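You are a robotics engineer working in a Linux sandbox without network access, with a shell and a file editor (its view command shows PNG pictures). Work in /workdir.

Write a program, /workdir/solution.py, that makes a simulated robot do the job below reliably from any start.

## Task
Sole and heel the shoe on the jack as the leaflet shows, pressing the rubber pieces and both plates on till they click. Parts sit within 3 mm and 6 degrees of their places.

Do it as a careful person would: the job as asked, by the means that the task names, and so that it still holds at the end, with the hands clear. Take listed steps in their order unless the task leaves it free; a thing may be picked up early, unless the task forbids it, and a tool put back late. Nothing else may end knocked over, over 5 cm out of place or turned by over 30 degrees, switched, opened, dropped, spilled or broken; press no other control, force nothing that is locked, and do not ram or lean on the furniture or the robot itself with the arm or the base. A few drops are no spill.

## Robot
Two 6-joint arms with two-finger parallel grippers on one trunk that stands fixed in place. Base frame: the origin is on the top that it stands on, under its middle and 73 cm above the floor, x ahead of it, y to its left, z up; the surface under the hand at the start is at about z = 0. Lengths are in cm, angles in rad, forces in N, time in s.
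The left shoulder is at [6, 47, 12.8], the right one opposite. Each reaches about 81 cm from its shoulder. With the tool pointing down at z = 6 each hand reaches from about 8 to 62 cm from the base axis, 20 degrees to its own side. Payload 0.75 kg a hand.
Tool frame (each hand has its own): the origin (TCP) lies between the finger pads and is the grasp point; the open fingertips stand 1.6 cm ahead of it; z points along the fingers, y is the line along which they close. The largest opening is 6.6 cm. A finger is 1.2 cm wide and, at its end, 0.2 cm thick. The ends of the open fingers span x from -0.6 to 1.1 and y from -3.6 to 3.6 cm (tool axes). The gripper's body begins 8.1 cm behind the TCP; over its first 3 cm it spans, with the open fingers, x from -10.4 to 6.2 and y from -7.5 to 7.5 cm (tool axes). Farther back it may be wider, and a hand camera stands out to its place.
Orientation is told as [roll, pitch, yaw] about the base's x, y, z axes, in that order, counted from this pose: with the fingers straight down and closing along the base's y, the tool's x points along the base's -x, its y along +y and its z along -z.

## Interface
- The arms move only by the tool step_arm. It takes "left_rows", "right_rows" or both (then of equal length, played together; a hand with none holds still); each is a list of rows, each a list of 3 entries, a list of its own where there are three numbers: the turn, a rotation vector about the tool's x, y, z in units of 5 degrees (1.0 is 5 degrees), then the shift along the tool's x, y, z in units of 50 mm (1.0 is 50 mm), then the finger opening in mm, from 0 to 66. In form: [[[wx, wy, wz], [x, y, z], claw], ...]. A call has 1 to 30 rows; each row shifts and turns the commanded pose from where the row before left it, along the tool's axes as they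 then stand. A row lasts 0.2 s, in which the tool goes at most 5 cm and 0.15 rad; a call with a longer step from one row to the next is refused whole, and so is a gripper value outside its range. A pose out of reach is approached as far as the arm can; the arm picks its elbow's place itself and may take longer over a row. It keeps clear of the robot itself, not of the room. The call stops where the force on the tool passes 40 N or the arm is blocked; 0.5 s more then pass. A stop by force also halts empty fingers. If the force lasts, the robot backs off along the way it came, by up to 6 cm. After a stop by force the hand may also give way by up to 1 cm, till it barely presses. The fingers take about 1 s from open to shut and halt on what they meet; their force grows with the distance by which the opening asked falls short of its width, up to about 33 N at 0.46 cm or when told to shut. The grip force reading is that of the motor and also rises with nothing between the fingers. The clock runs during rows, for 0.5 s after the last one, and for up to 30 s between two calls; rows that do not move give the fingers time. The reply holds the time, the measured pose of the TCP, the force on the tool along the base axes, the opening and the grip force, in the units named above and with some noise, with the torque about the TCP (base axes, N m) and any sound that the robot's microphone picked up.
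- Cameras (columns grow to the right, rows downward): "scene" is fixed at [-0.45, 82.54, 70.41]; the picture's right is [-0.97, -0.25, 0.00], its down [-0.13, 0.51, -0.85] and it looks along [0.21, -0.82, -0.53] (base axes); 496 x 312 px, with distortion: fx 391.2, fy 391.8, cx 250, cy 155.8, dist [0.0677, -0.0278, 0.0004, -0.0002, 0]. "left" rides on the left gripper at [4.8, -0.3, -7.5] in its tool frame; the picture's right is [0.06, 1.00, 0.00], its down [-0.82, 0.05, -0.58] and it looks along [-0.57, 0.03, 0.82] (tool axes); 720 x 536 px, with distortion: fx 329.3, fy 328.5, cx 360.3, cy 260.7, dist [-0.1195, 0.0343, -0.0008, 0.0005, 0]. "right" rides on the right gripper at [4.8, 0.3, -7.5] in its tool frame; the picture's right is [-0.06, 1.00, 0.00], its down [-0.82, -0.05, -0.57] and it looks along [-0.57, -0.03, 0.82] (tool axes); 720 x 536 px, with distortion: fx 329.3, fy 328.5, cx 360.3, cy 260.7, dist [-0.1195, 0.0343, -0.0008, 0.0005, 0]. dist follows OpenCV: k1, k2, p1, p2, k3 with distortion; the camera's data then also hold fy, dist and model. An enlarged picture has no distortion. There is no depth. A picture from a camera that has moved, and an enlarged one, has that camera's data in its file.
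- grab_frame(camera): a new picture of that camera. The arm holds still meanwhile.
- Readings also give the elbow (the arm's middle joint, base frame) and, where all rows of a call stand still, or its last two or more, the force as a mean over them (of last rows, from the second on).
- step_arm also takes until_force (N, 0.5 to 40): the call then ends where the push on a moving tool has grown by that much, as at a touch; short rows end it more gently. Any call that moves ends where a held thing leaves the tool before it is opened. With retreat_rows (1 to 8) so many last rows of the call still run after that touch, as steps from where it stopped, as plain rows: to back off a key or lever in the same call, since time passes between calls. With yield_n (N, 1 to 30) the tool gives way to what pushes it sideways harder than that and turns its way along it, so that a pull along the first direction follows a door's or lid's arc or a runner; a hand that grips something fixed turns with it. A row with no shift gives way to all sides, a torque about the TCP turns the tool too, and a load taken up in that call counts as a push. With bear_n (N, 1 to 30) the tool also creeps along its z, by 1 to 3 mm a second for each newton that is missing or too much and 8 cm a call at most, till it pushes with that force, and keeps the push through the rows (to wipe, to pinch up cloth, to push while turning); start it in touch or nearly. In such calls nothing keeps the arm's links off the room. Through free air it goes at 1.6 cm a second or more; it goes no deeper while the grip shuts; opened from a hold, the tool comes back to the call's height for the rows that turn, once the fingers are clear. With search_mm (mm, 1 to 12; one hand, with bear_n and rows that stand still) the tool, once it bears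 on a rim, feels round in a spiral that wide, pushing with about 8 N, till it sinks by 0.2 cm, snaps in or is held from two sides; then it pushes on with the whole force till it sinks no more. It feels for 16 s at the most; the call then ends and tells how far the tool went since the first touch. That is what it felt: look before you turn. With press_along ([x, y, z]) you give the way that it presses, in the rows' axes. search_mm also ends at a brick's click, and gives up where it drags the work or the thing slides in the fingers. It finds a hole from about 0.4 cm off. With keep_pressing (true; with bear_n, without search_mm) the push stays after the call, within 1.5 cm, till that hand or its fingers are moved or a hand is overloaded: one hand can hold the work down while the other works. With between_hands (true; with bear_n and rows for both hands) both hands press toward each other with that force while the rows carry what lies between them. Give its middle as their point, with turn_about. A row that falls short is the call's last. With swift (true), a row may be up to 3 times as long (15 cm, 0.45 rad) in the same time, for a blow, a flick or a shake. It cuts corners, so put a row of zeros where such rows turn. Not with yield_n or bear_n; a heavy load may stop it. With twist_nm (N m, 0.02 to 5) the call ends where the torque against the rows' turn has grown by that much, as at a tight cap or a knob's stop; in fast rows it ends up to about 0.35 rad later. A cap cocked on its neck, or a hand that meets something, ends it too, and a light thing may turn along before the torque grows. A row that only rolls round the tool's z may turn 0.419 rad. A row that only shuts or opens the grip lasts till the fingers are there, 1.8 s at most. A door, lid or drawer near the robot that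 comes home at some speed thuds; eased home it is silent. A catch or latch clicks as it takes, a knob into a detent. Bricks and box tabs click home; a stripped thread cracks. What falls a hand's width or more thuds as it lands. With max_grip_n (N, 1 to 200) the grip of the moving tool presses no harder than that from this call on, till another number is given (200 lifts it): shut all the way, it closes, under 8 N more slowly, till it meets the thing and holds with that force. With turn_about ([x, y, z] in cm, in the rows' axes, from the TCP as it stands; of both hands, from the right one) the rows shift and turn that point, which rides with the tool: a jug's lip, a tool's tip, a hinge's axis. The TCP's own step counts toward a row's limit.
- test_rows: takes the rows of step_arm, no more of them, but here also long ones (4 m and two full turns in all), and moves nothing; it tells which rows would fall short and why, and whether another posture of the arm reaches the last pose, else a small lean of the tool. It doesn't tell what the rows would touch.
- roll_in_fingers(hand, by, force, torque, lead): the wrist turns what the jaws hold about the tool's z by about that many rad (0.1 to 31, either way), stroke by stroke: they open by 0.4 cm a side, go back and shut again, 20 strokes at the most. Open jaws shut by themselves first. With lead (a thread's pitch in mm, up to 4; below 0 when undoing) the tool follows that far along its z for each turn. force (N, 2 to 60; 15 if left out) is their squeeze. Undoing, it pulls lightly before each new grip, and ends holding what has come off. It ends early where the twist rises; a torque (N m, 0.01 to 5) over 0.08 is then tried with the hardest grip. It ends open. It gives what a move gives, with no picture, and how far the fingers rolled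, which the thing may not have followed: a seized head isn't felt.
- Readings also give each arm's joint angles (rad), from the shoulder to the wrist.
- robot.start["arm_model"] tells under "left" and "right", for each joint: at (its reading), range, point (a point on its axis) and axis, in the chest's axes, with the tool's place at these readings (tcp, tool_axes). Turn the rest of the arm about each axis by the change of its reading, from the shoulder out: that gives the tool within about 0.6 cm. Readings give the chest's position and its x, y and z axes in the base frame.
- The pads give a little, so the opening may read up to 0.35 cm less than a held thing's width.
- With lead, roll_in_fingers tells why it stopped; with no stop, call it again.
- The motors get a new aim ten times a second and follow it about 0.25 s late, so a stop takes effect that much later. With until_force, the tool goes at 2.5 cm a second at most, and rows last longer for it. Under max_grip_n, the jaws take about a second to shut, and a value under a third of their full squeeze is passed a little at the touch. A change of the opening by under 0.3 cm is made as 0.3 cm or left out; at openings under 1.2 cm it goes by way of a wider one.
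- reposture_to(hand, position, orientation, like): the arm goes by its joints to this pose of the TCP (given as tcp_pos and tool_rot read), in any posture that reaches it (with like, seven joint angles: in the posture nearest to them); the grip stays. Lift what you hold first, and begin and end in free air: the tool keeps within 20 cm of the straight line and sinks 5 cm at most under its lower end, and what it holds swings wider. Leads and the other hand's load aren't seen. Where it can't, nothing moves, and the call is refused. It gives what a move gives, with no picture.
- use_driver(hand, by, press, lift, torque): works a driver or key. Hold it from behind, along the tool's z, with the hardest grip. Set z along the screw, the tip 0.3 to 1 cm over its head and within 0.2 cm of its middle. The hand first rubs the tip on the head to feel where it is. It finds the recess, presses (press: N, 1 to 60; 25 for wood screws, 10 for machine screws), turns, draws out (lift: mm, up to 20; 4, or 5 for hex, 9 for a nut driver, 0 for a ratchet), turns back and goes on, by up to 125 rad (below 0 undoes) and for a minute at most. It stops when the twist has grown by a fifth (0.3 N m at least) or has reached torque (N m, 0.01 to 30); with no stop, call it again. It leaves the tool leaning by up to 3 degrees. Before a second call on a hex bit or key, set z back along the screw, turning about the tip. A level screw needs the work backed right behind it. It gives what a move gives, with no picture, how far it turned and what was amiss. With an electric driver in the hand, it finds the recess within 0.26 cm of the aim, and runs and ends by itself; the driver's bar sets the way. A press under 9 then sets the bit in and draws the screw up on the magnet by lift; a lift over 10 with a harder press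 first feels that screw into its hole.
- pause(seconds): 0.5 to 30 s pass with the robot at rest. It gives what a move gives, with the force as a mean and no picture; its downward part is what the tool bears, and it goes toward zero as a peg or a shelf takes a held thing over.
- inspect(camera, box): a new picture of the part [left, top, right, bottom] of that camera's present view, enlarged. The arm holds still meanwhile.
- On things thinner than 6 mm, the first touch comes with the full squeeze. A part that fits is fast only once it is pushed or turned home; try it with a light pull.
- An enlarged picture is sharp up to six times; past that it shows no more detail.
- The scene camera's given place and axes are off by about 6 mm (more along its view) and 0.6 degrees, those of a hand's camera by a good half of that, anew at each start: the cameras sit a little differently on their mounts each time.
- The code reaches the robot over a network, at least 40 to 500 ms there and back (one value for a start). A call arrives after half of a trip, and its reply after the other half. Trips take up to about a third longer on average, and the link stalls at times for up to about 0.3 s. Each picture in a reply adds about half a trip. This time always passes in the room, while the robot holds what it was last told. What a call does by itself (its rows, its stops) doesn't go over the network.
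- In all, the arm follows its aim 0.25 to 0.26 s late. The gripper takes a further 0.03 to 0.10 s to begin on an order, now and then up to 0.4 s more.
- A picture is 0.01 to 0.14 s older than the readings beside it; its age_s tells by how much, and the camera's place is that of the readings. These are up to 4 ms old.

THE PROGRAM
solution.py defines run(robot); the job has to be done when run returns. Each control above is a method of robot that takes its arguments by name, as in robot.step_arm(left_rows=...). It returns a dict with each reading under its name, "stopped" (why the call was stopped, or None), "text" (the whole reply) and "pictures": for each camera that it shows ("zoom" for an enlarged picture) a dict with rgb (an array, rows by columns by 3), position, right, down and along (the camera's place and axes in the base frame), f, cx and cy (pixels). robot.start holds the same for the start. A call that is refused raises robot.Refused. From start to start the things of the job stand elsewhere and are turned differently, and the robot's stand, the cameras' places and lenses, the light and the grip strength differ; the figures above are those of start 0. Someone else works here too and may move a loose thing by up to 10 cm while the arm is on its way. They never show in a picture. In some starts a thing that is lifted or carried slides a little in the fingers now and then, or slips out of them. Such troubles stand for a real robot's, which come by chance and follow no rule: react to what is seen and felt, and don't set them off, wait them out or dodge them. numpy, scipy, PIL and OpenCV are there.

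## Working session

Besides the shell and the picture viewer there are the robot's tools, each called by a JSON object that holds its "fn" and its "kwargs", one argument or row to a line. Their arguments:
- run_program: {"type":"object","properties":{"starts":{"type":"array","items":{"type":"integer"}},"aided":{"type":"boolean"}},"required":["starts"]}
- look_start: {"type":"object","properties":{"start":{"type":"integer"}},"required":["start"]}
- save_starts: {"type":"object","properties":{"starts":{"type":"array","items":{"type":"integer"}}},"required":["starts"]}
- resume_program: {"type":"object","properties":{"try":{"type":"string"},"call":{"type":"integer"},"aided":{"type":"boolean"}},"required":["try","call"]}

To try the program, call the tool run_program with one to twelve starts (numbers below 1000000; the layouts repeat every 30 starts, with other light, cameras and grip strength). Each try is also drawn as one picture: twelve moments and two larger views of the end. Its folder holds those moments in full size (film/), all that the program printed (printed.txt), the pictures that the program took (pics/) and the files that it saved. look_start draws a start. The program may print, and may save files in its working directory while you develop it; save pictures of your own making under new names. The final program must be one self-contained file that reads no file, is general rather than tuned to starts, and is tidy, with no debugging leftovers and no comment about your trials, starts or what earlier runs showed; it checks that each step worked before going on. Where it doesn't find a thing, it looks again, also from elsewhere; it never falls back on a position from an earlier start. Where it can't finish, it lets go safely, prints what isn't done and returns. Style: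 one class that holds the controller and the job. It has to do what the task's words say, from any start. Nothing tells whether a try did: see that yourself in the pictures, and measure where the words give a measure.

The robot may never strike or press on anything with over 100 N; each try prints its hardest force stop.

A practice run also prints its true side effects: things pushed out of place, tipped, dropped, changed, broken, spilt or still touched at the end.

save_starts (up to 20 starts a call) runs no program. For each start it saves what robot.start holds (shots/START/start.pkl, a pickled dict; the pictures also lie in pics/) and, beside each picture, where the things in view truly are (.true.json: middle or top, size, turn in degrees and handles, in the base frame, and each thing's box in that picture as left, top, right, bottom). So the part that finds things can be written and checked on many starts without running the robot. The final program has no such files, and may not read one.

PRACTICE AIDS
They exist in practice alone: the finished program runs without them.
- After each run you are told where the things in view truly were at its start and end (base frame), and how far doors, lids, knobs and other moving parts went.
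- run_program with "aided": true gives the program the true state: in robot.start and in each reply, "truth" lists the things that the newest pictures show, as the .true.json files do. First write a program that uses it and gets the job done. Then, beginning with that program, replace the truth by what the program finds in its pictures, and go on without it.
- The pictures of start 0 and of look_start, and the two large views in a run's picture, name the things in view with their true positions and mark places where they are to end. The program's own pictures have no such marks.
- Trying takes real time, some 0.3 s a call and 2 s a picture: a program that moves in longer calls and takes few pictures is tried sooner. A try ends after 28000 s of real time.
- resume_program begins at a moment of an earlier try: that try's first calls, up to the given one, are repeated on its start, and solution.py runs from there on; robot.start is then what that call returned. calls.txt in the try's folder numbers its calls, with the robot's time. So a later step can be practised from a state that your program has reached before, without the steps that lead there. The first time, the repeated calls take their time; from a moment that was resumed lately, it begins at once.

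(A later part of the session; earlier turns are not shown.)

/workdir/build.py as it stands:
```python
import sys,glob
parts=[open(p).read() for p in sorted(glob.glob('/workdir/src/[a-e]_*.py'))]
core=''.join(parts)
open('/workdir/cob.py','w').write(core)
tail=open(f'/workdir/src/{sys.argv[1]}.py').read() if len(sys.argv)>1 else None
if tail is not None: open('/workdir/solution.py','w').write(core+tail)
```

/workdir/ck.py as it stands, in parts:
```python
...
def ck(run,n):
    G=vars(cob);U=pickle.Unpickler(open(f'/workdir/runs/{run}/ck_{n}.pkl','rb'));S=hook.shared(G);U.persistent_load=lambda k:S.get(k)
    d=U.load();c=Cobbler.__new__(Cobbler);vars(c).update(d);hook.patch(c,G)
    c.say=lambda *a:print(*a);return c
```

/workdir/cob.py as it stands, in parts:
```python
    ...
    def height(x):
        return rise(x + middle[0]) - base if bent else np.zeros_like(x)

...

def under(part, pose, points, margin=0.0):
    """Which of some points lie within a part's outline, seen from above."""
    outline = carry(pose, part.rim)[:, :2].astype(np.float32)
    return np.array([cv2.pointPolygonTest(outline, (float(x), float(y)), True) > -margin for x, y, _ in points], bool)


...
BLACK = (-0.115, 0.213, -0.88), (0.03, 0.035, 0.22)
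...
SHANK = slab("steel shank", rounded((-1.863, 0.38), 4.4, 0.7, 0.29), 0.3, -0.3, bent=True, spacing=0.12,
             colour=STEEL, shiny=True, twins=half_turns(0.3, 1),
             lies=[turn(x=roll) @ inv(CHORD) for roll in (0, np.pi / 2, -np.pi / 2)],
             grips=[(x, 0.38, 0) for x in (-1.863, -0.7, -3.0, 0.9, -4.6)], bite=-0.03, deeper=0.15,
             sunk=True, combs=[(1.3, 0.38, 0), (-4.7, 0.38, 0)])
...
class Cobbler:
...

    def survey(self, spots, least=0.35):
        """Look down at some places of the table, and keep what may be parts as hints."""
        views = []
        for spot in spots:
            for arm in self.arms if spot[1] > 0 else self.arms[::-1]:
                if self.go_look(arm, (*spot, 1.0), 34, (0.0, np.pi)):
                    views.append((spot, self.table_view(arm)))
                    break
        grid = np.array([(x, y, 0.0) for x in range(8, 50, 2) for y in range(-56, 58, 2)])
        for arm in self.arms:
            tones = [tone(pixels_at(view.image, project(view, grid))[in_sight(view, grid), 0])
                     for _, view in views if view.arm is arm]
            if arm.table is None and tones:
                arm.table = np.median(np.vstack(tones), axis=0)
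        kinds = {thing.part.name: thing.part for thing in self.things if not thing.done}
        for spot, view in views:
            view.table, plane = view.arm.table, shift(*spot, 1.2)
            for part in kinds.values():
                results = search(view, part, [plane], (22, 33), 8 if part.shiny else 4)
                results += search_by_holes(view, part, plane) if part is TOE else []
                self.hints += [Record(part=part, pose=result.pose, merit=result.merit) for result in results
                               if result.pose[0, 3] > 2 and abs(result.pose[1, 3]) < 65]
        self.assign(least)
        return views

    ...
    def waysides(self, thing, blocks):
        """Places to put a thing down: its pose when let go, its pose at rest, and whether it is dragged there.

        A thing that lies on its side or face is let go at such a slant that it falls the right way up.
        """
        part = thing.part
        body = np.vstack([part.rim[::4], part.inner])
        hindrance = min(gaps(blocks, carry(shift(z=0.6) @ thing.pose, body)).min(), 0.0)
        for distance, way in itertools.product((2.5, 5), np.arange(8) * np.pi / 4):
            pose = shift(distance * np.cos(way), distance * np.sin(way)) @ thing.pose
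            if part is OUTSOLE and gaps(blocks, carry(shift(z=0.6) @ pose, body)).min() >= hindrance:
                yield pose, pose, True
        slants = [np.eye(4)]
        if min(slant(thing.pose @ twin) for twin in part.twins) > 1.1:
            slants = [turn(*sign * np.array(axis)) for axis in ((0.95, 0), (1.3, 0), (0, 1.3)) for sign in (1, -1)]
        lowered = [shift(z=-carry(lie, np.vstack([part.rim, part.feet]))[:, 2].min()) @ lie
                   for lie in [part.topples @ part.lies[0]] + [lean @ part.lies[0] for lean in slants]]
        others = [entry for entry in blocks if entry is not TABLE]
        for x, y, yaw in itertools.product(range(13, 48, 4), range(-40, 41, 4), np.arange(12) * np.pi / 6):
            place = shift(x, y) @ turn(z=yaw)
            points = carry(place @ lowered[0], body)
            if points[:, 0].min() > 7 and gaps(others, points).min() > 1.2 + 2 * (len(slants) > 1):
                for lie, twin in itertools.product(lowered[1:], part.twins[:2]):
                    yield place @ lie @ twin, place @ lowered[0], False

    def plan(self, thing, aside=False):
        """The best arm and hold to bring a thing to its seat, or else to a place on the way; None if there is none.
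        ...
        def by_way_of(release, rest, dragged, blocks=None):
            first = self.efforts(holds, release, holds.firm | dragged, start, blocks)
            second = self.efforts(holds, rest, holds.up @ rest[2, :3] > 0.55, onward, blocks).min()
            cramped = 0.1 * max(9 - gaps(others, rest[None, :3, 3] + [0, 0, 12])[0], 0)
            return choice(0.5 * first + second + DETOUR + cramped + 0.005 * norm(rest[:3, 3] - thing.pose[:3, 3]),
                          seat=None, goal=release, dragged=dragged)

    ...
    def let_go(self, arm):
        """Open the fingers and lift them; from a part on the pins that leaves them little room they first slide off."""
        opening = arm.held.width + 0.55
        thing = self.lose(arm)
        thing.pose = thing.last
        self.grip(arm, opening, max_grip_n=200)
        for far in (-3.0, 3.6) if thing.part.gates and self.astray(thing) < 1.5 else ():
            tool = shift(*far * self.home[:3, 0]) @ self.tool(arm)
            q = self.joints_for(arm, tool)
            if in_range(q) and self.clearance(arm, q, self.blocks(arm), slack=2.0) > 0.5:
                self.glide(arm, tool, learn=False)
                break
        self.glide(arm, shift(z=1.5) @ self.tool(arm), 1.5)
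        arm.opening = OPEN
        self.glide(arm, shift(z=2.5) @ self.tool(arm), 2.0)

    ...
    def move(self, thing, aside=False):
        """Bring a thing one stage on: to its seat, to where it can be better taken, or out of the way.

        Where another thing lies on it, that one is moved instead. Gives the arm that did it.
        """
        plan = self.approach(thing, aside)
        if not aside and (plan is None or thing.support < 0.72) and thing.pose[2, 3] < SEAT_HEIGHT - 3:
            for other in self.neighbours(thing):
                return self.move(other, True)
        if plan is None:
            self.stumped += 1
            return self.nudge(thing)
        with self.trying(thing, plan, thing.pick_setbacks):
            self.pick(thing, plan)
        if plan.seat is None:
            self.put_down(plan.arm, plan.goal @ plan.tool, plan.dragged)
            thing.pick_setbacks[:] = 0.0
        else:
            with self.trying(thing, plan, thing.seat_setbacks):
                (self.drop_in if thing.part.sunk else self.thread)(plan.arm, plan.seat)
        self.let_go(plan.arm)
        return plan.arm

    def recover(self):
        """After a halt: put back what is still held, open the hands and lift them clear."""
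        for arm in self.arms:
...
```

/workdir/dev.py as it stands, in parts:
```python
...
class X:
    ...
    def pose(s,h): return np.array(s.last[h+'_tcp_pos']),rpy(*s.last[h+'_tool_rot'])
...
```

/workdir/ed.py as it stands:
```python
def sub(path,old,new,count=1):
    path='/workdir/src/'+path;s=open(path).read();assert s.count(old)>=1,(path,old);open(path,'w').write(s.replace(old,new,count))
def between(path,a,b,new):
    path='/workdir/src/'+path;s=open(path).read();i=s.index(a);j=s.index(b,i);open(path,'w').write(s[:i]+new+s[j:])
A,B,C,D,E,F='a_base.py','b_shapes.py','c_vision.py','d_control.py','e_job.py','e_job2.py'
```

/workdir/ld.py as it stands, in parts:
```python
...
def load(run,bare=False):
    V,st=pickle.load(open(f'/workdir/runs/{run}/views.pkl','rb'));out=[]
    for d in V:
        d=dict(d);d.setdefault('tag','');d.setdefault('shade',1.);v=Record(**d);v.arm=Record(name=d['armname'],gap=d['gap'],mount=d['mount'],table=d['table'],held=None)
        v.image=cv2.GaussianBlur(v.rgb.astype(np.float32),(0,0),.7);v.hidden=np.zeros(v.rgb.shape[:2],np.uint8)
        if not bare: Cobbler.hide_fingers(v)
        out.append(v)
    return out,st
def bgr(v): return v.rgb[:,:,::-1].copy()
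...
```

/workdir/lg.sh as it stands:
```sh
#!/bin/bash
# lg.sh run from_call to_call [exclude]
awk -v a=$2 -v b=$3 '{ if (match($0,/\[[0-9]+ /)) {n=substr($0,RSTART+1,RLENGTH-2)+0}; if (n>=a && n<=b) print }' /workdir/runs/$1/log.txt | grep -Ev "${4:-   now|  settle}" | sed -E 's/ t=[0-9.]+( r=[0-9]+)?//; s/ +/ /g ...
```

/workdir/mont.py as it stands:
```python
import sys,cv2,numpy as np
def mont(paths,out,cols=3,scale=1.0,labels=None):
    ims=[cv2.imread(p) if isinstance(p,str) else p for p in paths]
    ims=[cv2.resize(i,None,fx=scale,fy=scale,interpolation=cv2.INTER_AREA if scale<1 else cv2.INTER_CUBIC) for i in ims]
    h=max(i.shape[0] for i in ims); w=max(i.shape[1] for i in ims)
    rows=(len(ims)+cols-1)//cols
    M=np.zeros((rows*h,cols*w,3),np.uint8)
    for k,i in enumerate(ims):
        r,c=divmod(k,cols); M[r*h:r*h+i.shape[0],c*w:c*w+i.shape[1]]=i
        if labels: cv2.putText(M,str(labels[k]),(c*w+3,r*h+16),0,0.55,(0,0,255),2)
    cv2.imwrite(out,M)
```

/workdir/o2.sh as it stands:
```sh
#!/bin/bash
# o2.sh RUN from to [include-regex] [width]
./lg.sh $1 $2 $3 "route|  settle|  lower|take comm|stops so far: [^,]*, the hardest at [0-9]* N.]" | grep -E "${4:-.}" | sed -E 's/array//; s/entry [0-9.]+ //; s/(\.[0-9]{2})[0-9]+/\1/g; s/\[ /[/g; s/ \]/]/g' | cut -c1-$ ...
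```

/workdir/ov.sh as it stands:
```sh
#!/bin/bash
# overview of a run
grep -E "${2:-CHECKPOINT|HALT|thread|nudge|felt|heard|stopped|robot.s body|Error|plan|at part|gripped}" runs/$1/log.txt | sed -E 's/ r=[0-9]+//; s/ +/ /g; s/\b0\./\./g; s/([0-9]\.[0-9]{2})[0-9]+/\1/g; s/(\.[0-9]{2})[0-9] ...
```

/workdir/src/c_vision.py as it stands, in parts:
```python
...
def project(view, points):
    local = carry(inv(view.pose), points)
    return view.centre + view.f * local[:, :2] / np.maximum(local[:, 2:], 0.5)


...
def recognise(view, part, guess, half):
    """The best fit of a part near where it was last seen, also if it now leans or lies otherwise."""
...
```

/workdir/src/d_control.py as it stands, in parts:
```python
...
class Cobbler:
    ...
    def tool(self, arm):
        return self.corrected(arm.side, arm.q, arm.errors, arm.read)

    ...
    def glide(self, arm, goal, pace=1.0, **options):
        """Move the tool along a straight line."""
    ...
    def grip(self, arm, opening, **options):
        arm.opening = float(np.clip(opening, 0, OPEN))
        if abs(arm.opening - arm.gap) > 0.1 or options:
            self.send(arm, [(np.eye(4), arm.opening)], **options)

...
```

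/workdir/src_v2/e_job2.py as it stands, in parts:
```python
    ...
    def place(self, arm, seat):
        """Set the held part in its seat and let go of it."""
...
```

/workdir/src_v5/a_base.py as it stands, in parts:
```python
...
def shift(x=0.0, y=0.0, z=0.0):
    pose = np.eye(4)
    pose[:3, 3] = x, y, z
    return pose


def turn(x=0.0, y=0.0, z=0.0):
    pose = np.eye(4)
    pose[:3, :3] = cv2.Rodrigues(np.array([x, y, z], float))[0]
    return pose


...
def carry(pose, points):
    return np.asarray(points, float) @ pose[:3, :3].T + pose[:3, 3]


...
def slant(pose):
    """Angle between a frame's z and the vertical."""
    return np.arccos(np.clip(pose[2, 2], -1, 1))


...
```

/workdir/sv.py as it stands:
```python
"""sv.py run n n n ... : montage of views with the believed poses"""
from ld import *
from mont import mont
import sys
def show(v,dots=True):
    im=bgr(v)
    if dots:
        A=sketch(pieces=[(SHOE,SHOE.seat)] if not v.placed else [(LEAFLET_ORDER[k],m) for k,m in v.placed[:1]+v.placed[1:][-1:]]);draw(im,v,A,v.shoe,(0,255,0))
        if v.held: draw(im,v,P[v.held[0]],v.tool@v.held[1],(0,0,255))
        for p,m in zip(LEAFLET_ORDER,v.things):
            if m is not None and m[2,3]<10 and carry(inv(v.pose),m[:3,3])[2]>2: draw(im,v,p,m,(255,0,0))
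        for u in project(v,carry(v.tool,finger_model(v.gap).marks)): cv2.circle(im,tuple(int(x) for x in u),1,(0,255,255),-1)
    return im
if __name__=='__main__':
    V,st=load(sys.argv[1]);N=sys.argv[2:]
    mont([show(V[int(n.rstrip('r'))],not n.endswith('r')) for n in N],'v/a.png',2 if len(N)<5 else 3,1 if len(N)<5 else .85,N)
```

```bash
cd /workdir && cat > e2.py <<'E'
from ed import *
sub(E,'''                self.hints += [Record(part=part, pose=result.pose, merit=result.merit) for result in results
                               if result.pose[0, 3] > 2 and abs(result.pose[1, 3]) < 65]
''','''                self.hints += [Record(part=part, pose=result.pose, merit=result.merit) for result in results
                               if self.may_lie_at(part, result.pose[:3, 3])]
''')
sub(E,'''    def survey(self, spots''','''    def may_lie_at(self, part, place):
        """Whether a place is on the table; the jack's black foot is not to be taken for rubber."""
        on_foot = (np.abs(carry(inv(self.home), place)[:2]) < (12.6, 4.2)).all()
        return place[0] > 2 and abs(place[1]) < 65 and not (on_foot and part.colour is BLACK)

    def survey(self, spots''')
sub(F,'''            slants = [turn(*sign * np.array(axis)) for axis in ((0.95, 0), (1.3, 0), (0, 1.3)) for sign in (1, -1)]
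''','''            axes = [(0.85, 0)] if part is SHANK else [(0.95, 0), (1.3, 0), (0, 1.3)]
            slants = [turn(*sign * np.array(axis)) for axis in axes for sign in (1, -1)]
''')
sub(F,'''                          seat=None, goal=release, dragged=dragged)''','''                          seat=None, goal=release, rest=rest, dragged=dragged)''')
sub(F,'''        self.grip(arm, opening, max_grip_n=200)
        for far in (-3.0''','''        self.grip(arm, opening, max_grip_n=200)
        if min(slant(thing.pose @ twin) for twin in thing.part.twins) > 0.6:
            # The lower finger would lift a slanting thing back up.
            self.glide(arm, self.tool(arm) @ shift(z=-2.2), 1.5, learn=False)
        for far in (-3.0''')
sub(F,'''        self.let_go(plan.arm)
        return plan.arm
''','''        self.let_go(plan.arm)
        if plan.seat is None and min(slant(plan.goal @ twin) for twin in thing.part.twins) > 0.6:
            thing.pose = plan.rest
        return plan.arm
''')
E
PYTHONPATH=. python e2.py && python build.py x_first && grep -n "def slant" -A4 src/a_base.py && grep -n "self.home" src/d_control.py | head -3; echo "039_start95 42" > resume.txt; echo "95 0" > order.txt; cat > t3.py <<'E'
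from ld import *
from ck import ck
import time
c=ck('039_start95',42);t=time.time()
p=c.plan(c.things[0]);print(p.arm.name,p.cost,p.seat,p.goal[:3,3],np.degrees(slant(p.goal)),np.degrees(np.arccos(-(p.goal@p.tool)[2,2])),time.time()-t)
E
python t3.py
```

```text
54:def slant(pose):
55-    """Angle between a frame's z and the vertical."""
56-    return np.arccos(np.clip(pose[2, 2], -1, 1))
57-
58-
24:        self.home = self.shoe = shift(25, 0, SEAT_HEIGHT)
99:        self.home = self.shoe = shift(*values[30:33]) @ turn(z=values[33])
left 2.2977114675853603 None [16.829 24.154  0.845] 129.8714061247515 46.1326795215318 7.264166355133057
```

```bash
cd /workdir && cat > e2.py <<'E'
from ed import *
sub(F,'''min(slant(thing.pose @ twin) for twin in part.twins) > 1.1''','''lean_of(part, thing.pose) > 1.1''')
sub(F,'''min(slant(thing.pose @ twin) for twin in thing.part.twins) > 0.6''','''lean_of(thing.part, thing.pose) > 0.6''')
sub(F,'''min(slant(plan.goal @ twin) for twin in thing.part.twins) > 0.6''','''lean_of(thing.part, plan.goal) > 0.6''')
sub(B,'''def under(part, pose''','''def lean_of(part, pose):
    """How far a part is from lying the right way up."""
    return min(slant(pose @ twin) for twin in part.twins)


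def under(part, pose''')
E
PYTHONPATH=. python e2.py && python build.py x_first && python t3.py
```

```text
left 2.2977114675853603 None [16.829 24.154  0.845] 129.8714061247515 46.1326795215318 7.1419923305511475
```

{"fn": "resume_program", "kwargs": {
  "try": "039_start95",
  "call": 42
}}

```text
start 95: the program ran to its end; ended at 336 s after 114 calls; force stops 0; side effects: none; picture: runs/040_start95/film.png
truly, at the start (base frame, cm): steel shank middle [28.4, 19.2, 0.7], turned -144.0 degrees; cork filler middle [41.6, 33.8, 2.0], turned -91.0 degrees; leather outsole middle [26.8, 43.7, 1.2], turned -39.0 degrees; brown heel lift middle [24.9, -20.4, 2.1], turned -101.0 degrees; tan heel lift middle [34.1, -22.2, 2.1], turned -101.0 degrees; brown heel lift middle [32.3, -31.3, 2.1], turned -101.0 degrees; tan heel lift middle [23.1, -29.4, 2.1], turned -101.0 degrees; rubber heel piece middle [21.3, -38.5, 2.1], turned -101.0 degrees; brass heel plate middle [31.1, -37.7, 1.8], turned -101.0 degrees; steel toe plate middle [30.0, -43.4, 2.0], turned -101.0 degrees; rubber grip pad middle [41.4, 24.6, 1.8], turned -91.0 degrees; lasted shoe middle [27.5, 4.0, 10.3], turned -90.0 degrees; heel parts board middle [27.7, -30.5, 0.9], turned -101.0 degrees; leaflet middle [61.5, -14.6, 13.3], turned -93.0 degrees; sole parts board middle [35.7, 35.4, 1.8], turned -91.0 degrees
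truly, at the end (base frame, cm): steel shank middle [27.9, 5.8, 13.9], turned 90.0 degrees; cork filler middle [41.6, 33.8, 2.0], turned -91.0 degrees; leather outsole middle [26.8, 43.7, 1.2], turned -39.0 degrees; brown heel lift middle [24.9, -20.4, 2.1], turned -101.0 degrees; tan heel lift middle [34.1, -22.2, 2.1], turned -101.0 degrees; brown heel lift middle [32.3, -31.3, 2.1], turned -101.0 degrees; tan heel lift middle [23.1, -29.4, 2.1], turned -101.0 degrees; rubber heel piece middle [21.3, -38.5, 2.1], turned -101.0 degrees; brass heel plate middle [31.1, -37.7, 1.8], turned -101.0 degrees; steel toe plate middle [30.0, -43.4, 2.0], turned -101.0 degrees; rubber grip pad middle [41.4, 24.6, 1.8], turned -91.0 degrees; sole parts board middle [35.7, 35.4, 1.8], turned -91.0 degrees; heel parts board middle [27.7, -30.5, 0.9], turned -101.0 degrees
finished
```

```bash
cd /workdir && cat > t.py <<'E'
from ld import *
from mont import mont
V,st=load('039_start95');ims=[];L=[]
g=st['things'][0]['pose'] if isinstance(st['things'][0],dict) else None
for k in (16,17,18,22,23,24):
    v=V[k];r=recognise(v,SHANK,v.things[0],2.5)
    for x in (-4.0,4.0):
        u=project(v,carry(r.pose,np.array([[x,0,SHANK.height(np.array([x]))[0]+.15]])))[0]
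        s=v.f/norm(carry(r.pose,(x,0,0))-v.pose[:3,3]);h=1.1*s
        M=np.array([[150/h,0,150-u[0]*150/h],[0,150/h,150-u[1]*150/h]])
        ims.append(cv2.warpAffine(bgr(v),M,(300,300),flags=cv2.INTER_CUBIC));L.append('%d %g'%(k,x))
mont(ims,'v/a.png',4,1,L)
E
python t.py
```

```text
Traceback (most recent call last):
  File "/workdir/t.py", line 4, in <module>
    g=st['things'][0]['pose'] if isinstance(st['things'][0],dict) else None
                                            ~~^^^^^^^^^^
KeyError: 'things'
```

View /workdir/v/a.png

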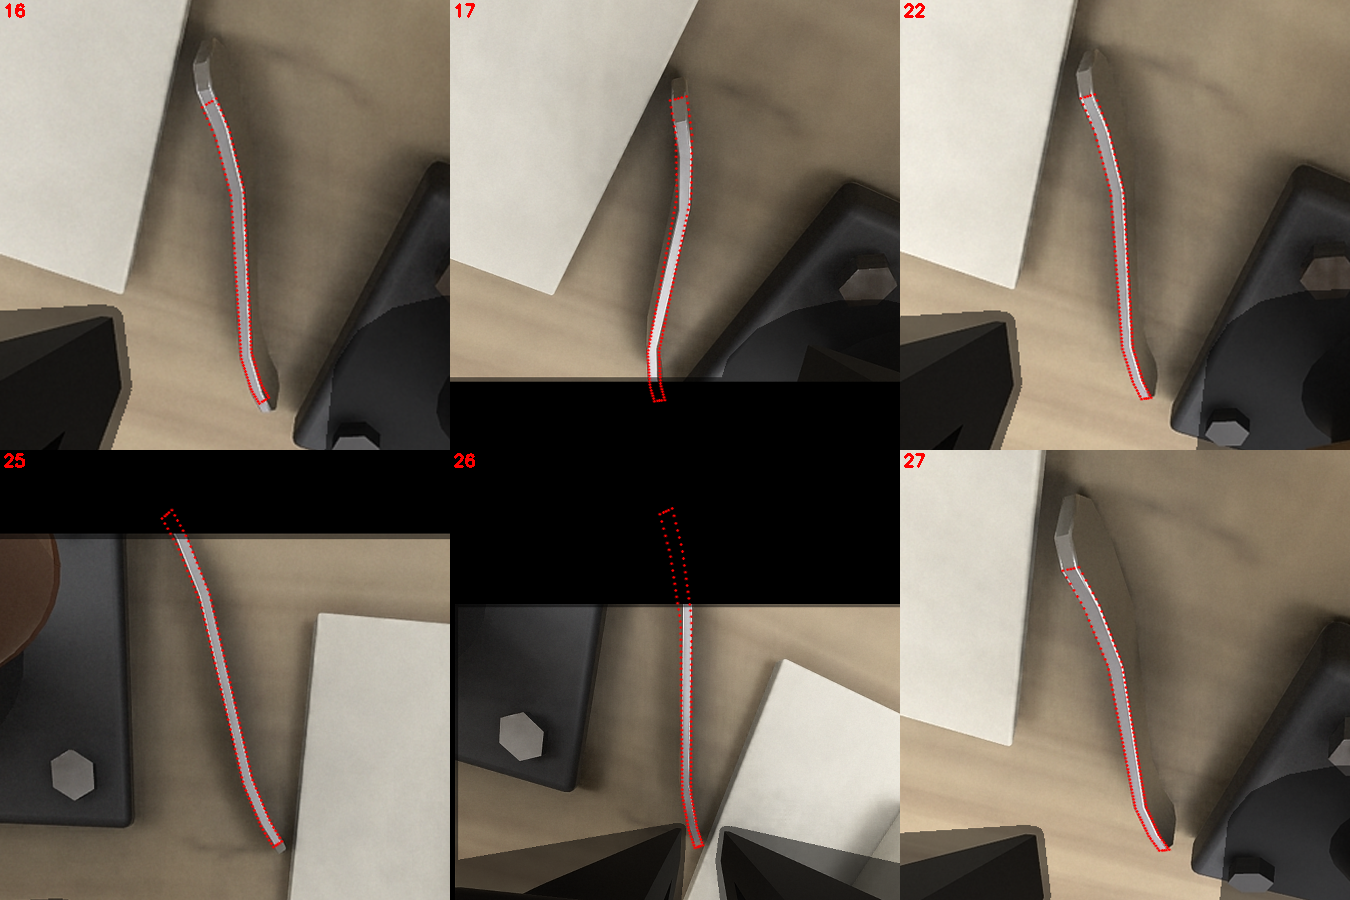

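```bash
cd /workdir && sed -i '/^g=st/d' t.py && python t.py
```

```text
(no output)
```

View /workdir/v/a.png

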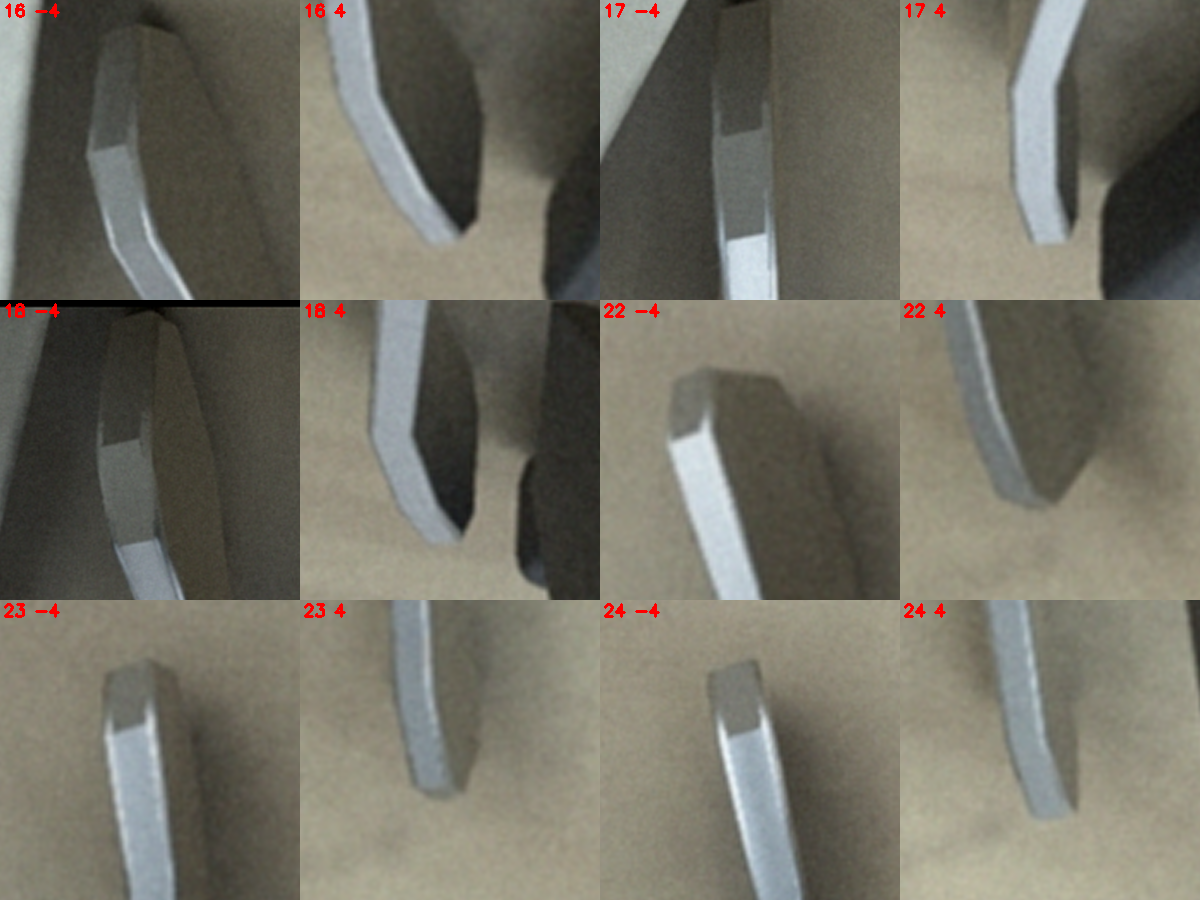

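```bash
cd /workdir && : > order.txt; : > resume.txt; grep -n "resume" hook.py | head -5
```

```text
46:            if 'left' in robot.start.get('pictures',{}) and robot.start['time']<.1: super().__init__(spy);s.resumed=False;return
48:            tag=os.getcwd().split('_start')[1].split('_')[0];src=[l.split() for l in open('/workdir/resume.txt') if l.split()[0].split('_start')[1].split('_')[0]==tag][-1];s.extra=' '.join(src[2:])
51:            d=U.load();spy.calls=d.pop('calls');vars(s).update(d);s.robot=spy;s.resumed=True
56:            d={k:v for k,v in vars(s).items() if k not in('robot','views','t0','assembly','resumed','extra')};d['calls']=s.robot.calls
```

{"fn": "run_program", "kwargs": {
  "starts": [110,94,93,104]
}}

```text
start 110: the program ran to its end; ended at 1493 s after 690 calls; force stops 0; side effects: none; picture: runs/041_start110/film.png
truly, at the start (base frame, cm): steel shank middle [26.0, 35.6, 1.1], turned -104.0 degrees; cork filler middle [37.0, 32.5, 2.0], turned -90.0 degrees; leather outsole middle [45.2, 22.0, 1.4], turned -150.0 degrees; brown heel lift middle [19.9, -23.2, 2.1], turned -67.0 degrees; tan heel lift middle [28.5, -19.6, 2.1], turned -67.0 degrees; brown heel lift middle [32.1, -28.1, 2.1], turned -67.0 degrees; tan heel lift middle [23.4, -31.7, 2.1], turned -67.0 degrees; rubber heel piece middle [27.0, -40.2, 2.1], turned -67.0 degrees; brass heel plate middle [34.6, -34.1, 1.8], turned -67.0 degrees; steel toe plate middle [36.9, -39.4, 2.0], turned -67.0 degrees; rubber grip pad middle [37.0, 23.2, 2.2], turned -90.0 degrees; lasted shoe middle [27.5, 4.0, 10.3], turned -90.0 degrees; heel parts board middle [27.8, -30.0, 0.9], turned -67.0 degrees; sole parts board middle [31.0, 34.0, 1.8],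 turned -90.0 degrees; leaflet middle [59.2, -15.4, 13.3], turned -83.0 degrees
truly, at the end (base frame, cm): steel shank middle [27.8, 5.9, 13.9], turned -90.0 degrees; cork filler middle [27.4, -1.8, 14.8], turned 89.0 degrees; leather outsole middle [27.5, 4.0, 14.4], turned -91.0 degrees; brown heel lift middle [27.5, 13.0, 14.0], turned -92.0 degrees; tan heel lift middle [27.6, 13.0, 14.5], turned -92.0 degrees; brown heel lift middle [27.6, 13.0, 15.0], turned -92.0 degrees; tan heel lift middle [27.5, 13.0, 15.5], turned -90.0 degrees; rubber heel piece middle [27.5, 13.0, 16.1], turned -90.0 degrees; brass heel plate middle [27.5, 15.0, 16.3], turned -91.0 degrees; steel toe plate middle [27.0, -7.0, 15.7], turned -91.0 degrees; rubber grip pad middle [20.8, 11.7, 1.0], turned -96.0 degrees; sole parts board middle [31.2, 33.9, 1.8], turned -90.0 degrees; heel parts board middle [27.8, -30.0, 0.9], turned -67.0 degrees
('failed', [9])

start 94: the program ran to its end; ended at 355 s after 217 calls; force stops 5, the hardest at 49 N; side effects: none; picture: runs/041_start94/film.png
truly, at the start (base frame, cm): steel shank middle [30.0, 51.3, 1.1], turned -55.0 degrees; cork filler middle [38.4, 45.6, 2.0], turned -69.0 degrees; leather outsole middle [24.9, 31.9, 1.2], turned -179.0 degrees; brown heel lift middle [19.7, -14.3, 2.1], turned -113.0 degrees; tan heel lift middle [28.3, -18.0, 2.1], turned -113.0 degrees; brown heel lift middle [24.7, -26.5, 2.1], turned -113.0 degrees; tan heel lift middle [16.1, -22.8, 2.1], turned -113.0 degrees; rubber heel piece middle [12.4, -31.2, 2.1], turned -113.0 degrees; brass heel plate middle [22.1, -32.5, 1.8], turned -113.0 degrees; steel toe plate middle [20.0, -37.8, 2.0], turned -113.0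 degrees; rubber grip pad middle [41.8, 37.0, 1.8], turned -69.0 degrees; lasted shoe middle [22.5, 9.0, 10.3], turned -90.0 degrees; sole parts board middle [32.3, 44.8, 1.8], turned -69.0 degrees; heel parts board middle [20.3, -24.8, 0.9], turned -113.0 degrees; leaflet middle [49.3, -14.8, 13.3], turned -99.0 degrees
truly, at the end (base frame, cm): steel shank middle [22.9, 10.9, 13.9], turned -90.0 degrees; cork filler middle [22.4, 3.2, 14.8], turned -90.0 degrees; leather outsole middle [24.9, 32.8, 1.2], turned -178.0 degrees; brown heel lift middle [19.7, -14.3, 2.1], turned -113.0 degrees; tan heel lift middle [28.3, -18.0, 2.1], turned -113.0 degrees; brown heel lift middle [24.7, -26.5, 2.1], turned -113.0 degrees; tan heel lift middle [16.1, -22.8, 2.1], turned -113.0 degrees; rubber heel piece middle [12.4, -31.2, 2.1], turned -113.0 degrees; brass heel plate middle [22.1, -32.5, 1.8], turned -113.0 degrees; steel toe plate middle [20.0, -37.8, 2.0], turned -113.0 degrees; rubber grip pad middle [42.0, 37.4, 1.8], turned -69.0 degrees; sole parts board middle [32.6, 45.2, 1.8], turned -69.0 degrees; heel parts board middle [20.3, -24.8, 0.9], turned -113.0 degrees; lasted shoe middle [22.5, 9.0, 10.3], turned -90.0 degrees
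('failed', [2])

start 93: the program ran to its end; ended at 1289 s after 624 calls; force stops 0; side effects: none; picture: runs/041_start93/film.png
truly, at the start (base frame, cm): steel shank middle [41.3, 35.5, 0.7], turned 162.0 degrees; cork filler middle [36.5, 36.8, 2.8], turned 90.0 degrees; leather outsole middle [17.2, 27.4, 2.2], turned 35.0 degrees; brown heel lift middle [19.0, -17.2, 2.1], turned -91.0 degrees; tan heel lift middle [28.4, -17.4, 2.1], turned -91.0 degrees; brown heel lift middle [28.1, -26.6, 2.1], turned -91.0 degrees; tan heel lift middle [18.7, -26.4, 2.1], turned -91.0 degrees; rubber heel piece middle [18.5, -35.6, 2.1], turned -91.0 degrees; brass heel plate middle [27.9, -33.2, 1.8], turned -91.0 degrees; steel toe plate middle [27.9, -38.9, 2.0], turned -91.0 degrees; rubber grip pad middle [37.0, 23.3, 1.8], turned -90.0 degrees; lasted shoe middle [27.5, 4.0, 10.3], turned -90.0 degrees; leaflet middle [52.7, -13.8, 13.3], turned -95.0 degrees; sole parts board middle [31.0, 34.0, 1.8], turned -90.0 degrees; heel parts board middle [23.4, -26.7, 0.9], turned -91.0 degrees
truly, at the end (base frame, cm): steel shank middle [27.9, 5.9, 13.9], turned -91.0 degrees; cork filler middle [27.3, -1.9, 14.8], turned 89.0 degrees; leather outsole middle [27.5, 4.0, 14.4], turned -90.0 degrees; brown heel lift middle [27.5, 12.9, 15.0], turned -90.0 degrees; tan heel lift middle [27.5, 12.9, 15.5], turned -91.0 degrees; brown heel lift middle [27.5, 12.9, 14.0], turned -91.0 degrees; tan heel lift middle [27.5, 12.9, 14.5], turned -91.0 degrees; rubber heel piece middle [27.5, 12.9, 16.1], turned -91.0 degrees; brass heel plate middle [27.6, 14.9, 16.3], turned -91.0 degrees; steel toe plate middle [27.1, -7.0, 15.7], turned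 -90.0 degrees; rubber grip pad middle [27.4, -1.7, 15.5], turned -90.0 degrees; sole parts board middle [31.0, 34.0, 1.8], turned -90.0 degrees; heel parts board middle [23.4, -26.7, 0.9], turned -91.0 degrees
finished

start 104: the program ran to its end; ended at 1168 s after 702 calls; force stops 0; side effects: none; picture: runs/041_start104/film.png
truly, at the start (base frame, cm): steel shank middle [46.5, 28.9, 0.3], turned -98.0 degrees; cork filler middle [32.4, 24.2, 2.0], turned -79.0 degrees; leather outsole middle [14.5, 24.3, 2.3], turned -42.0 degrees; brown heel lift middle [18.9, -31.4, 2.1], turned -84.0 degrees; tan heel lift middle [28.2, -30.4, 2.1], turned -84.0 degrees; brown heel lift middle [29.2, -39.5, 2.1], turned -84.0 degrees; tan heel lift middle [19.9, -40.5, 2.1], turned -84.0 degrees; rubber heel piece middle [20.9, -49.7, 2.1], turned -84.0 degrees; brass heel plate middle [30.0, -46.0, 1.8], turned -84.0 degrees; steel toe plate middle [30.7, -51.7, 2.0], turned -84.0 degrees; rubber grip pad middle [34.1, 15.1, 1.8], turned -79.0 degrees; lasted shoe middle [27.5, -6.0, 10.3], turned -90.0 degrees; leaflet middle [54.8, -30.5, 13.3], turned -81.0 degrees; heel parts board middle [24.6, -40.2, 0.9], turned -84.0 degrees; sole parts board middle [26.3, 24.5, 1.8], turned -79.0 degrees
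truly, at the end (base frame, cm): steel shank middle [27.8, -4.2, 13.9], turned -91.0 degrees; cork filler middle [27.3, -11.9, 14.8], turned 89.0 degrees; leather outsole middle [27.4, -6.0, 14.4], turned -91.0 degrees; rubber heel piece middle [27.5, 2.9, 16.1], turned -91.0 degrees; brass heel plate middle [27.6, 4.9, 16.3], turned -91.0 degrees; steel toe plate middle [27.0, -17.0, 15.7], turned -91.0 degrees; rubber grip pad middle [27.3, -11.6, 15.5], turned -91.0 degrees; heel parts board middle [24.6, -40.2, 0.9], turned -84.0 degrees; leaflet middle [54.8, -30.5, 13.3], turned -81.0 degrees; sole parts board middle [26.3, 24.5, 1.8], turned -79.0 degrees
finished
```

```bash
cd /workdir && ./ov.sh 041_start94 | tail -n +8 | cut -c1-150; ./o2.sh 041_start94 135 175 . 170 | head -40
```

```text
[102 t=197] gripped 4.68 4.79 [-.00 .00 .00 .05 -.01 .07] [-6.2 .5 3.9]
[134 t=240] CHECKPOINT 134 leather outsole
[134 t=240] plan leather outsole left cost .07 tilt 0 [-3.63 .28 -1.18] w 5.60 
 [150 t=268.4] step_arm ['stopped in row 7 (left hand): the force on the tool passed its limit at 40 N (the readings are from
[150 t=268] at part ground .77 [.01 .03 -.01 -.48 .57 -.80] [3.1 -3.2 2.8]
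[152 t=271] gripped .0 5.60 [-.00 -.01 .00 .15 -.55 .36] [-.2 -1.4 13.2]
[152 t=271] HALT the fingers missed the leather outsole
[156 t=276] plan leather outsole left cost .33 tilt 0 [-3.63 .28 -1.18] w 5.60 
 [162 t=287.8] step_arm ['stopped in row 3 (left hand): the force on the tool passed its limit at 48 N (the readings are from
[162 t=288] HALT the left arm was stopped on its way
[166 t=292] plan leather outsole left cost .66 tilt 7 [-2.60 .35 -.76] w 5.87 
 [183 t=311.4] step_arm ['stopped in row 5 (left hand): the force on the tool passed its limit at 49 N (the readings are from
[183 t=311] at part ground .96 [-.00 .00 -.02 -.16 .13 -.89] [-2.3 .7 -1.3]
[185 t=314] gripped .0 5.86 [-.00 .00 .01 -.16 -.30 .] [-2.5 1.6 .4]
[185 t=314] HALT the fingers missed the leather outsole
[189 t=318] plan leather outsole left cost .97 tilt 7 [-3.79 .27 -1.17] w 5.60 
 [195 t=325.5] step_arm ['stopped in row 3 (left hand): the force on the tool passed its limit at 40 N (the readings are from
[195 t=326] HALT the left arm was stopped on its way
[199 t=330] plan leather outsole left cost 1.18 tilt 7 [-2.60 .35 -.76] w 5.87 
 [209 t=345.5] step_arm ['stopped in row 2 (left hand): the force on the tool passed its limit at 49 N (the readings are from
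[209 t=346] HALT the left hand met something
 self.pick(thing, plan)
 self.straddle(thing, plan)
 self.say("HALT", why)
 if s.halts>s.most: raise RuntimeError('dev: too many halts')
RuntimeError: dev: too many halts
[209 t=346] CHECKPOINT 209 fail
[213 t=350] CHECKPOINT 213 end
[136] examine 32 leather outsole merit .63 sup .89 seen .50 [24.54 31.81 1.50] slant 8.4
[138] examine 33 leather outsole merit .65 sup .90 seen .50 [24.53 31.83 1.52] slant 8.4
[140] examine 34 leather outsole merit .64 sup .90 seen .49 [24.53 31.79 1.51] slant 8.2
 [150] step_arm ['stopped in row 7 (left hand): the force on the tool passed its limit at 40 N (the readings are from after the stop); the commanded pose is now the measu
[150] at part ground .77 [.01 .03 -.01 -.48 .57 -.80] [3.1 -3.2 2.8]
[152] gripped .0 5.60 [-.00 -.01 .00 .15 -.55 .36] [-.2 -1.4 13.2]
[152] HALT the fingers missed the leather outsole
[156] plan leather outsole left cost .33 tilt 0 [-3.63 .28 -1.18] w 5.60 
[159] examine 35 leather outsole merit .70 sup .79 seen .68 [24.31 32.56 1.57] slant 8.1
[161] examine 36 leather outsole merit .78 sup .80 seen .82 [24.28 32.58 1.53] slant 8.2
 [162] step_arm ['stopped in row 3 (left hand): the force on the tool passed its limit at 48 N (the readings are from after the stop); the commanded pose is now the measu
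[162] HALT the left arm was stopped on its way
[166] plan leather outsole left cost .66 tilt 7 [-2.60 .35 -.76] w 5.87 
[169] examine 37 leather outsole merit .66 sup .78 seen .67 [24.30 32.56 1.55] slant 8.2
[171] examine 38 leather outsole merit .70 sup .78 seen .75 [24.31 32.54 1.52] slant 8.2
[173] examine 39 leather outsole merit .76 sup .82 seen .78 [24.31 32.52 1.56] slant 8.1
```

View /workdir/runs/041_start94/film.png

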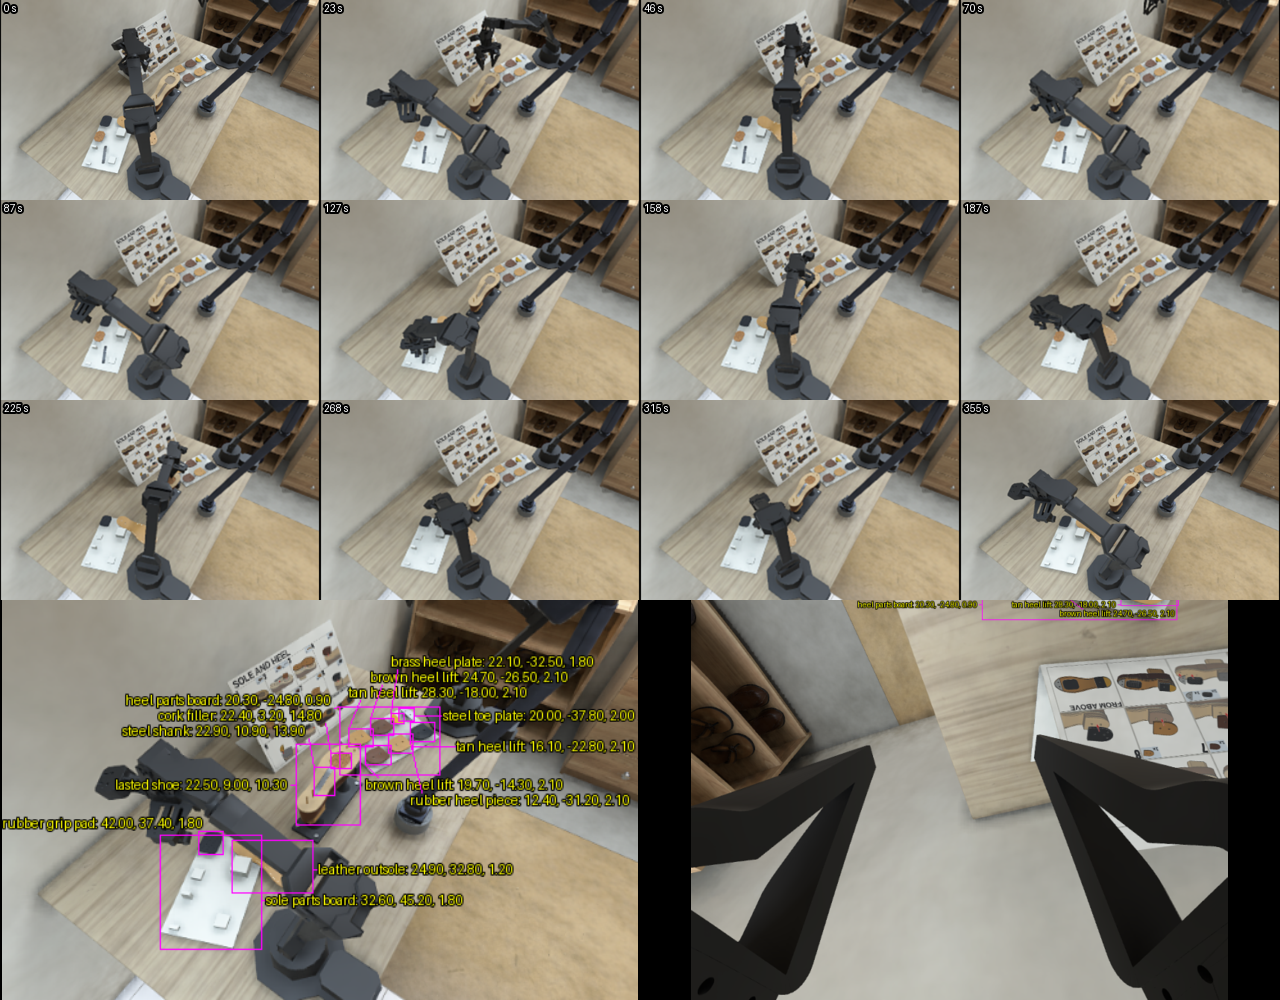

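```bash
cd /workdir && grep -E "board|posts" runs/041_start94/log.txt | head; ./lg.sh 041_start94 140 152 | cut -c1-200 | head -24; python sv.py 041_start94 32 34 36 39
```

```text
[45 t=92 r=163] board 0.6480693784221891 [34.669 51.226 -0.217]
[45 t=92 r=163] board 0.5987611699708146 [ 17.073 -18.308  -0.367]
[45 t=92 r=163] board 0.4938116883278383 [ 25.008 -61.958  -0.136]
[45 t=92 r=163] posts [np.float64(0.10603447942581408), np.float64(0.07981785824195813)]
[45 t=92 r=164] posts [np.float64(0.09652345176347182), np.float64(0.1323594693901155)]
[140] examine 34 leather outsole merit .64 sup .90 seen .49 [24.534 31.796 1.518] slant 8.2
[144] take command [-.013 .03 .023 -.022 .001 -.01 -.013 .003 .002 -.022 .001 -.01 ]
 [150] step_arm ['stopped in row 7 (left hand): the force on the tool passed its limit at 40 N (the readings are from after the stop); the commanded pose is now the measured one']
[150] lower [ .019 .03 -.016 -.581 .586 -1.244] [ 3.1 -3.2 2.8]
[150] at part ground .77 [ .019 .03 -.016 -.486 .576 -.804] [ 3.1 -3.2 2.8]
[152] gripped .0 5.604 [-.009 -.014 .004 .157 -.55 .366] [-.2 -1.4 13.2]
[152] HALT the fingers missed the leather outsole
```

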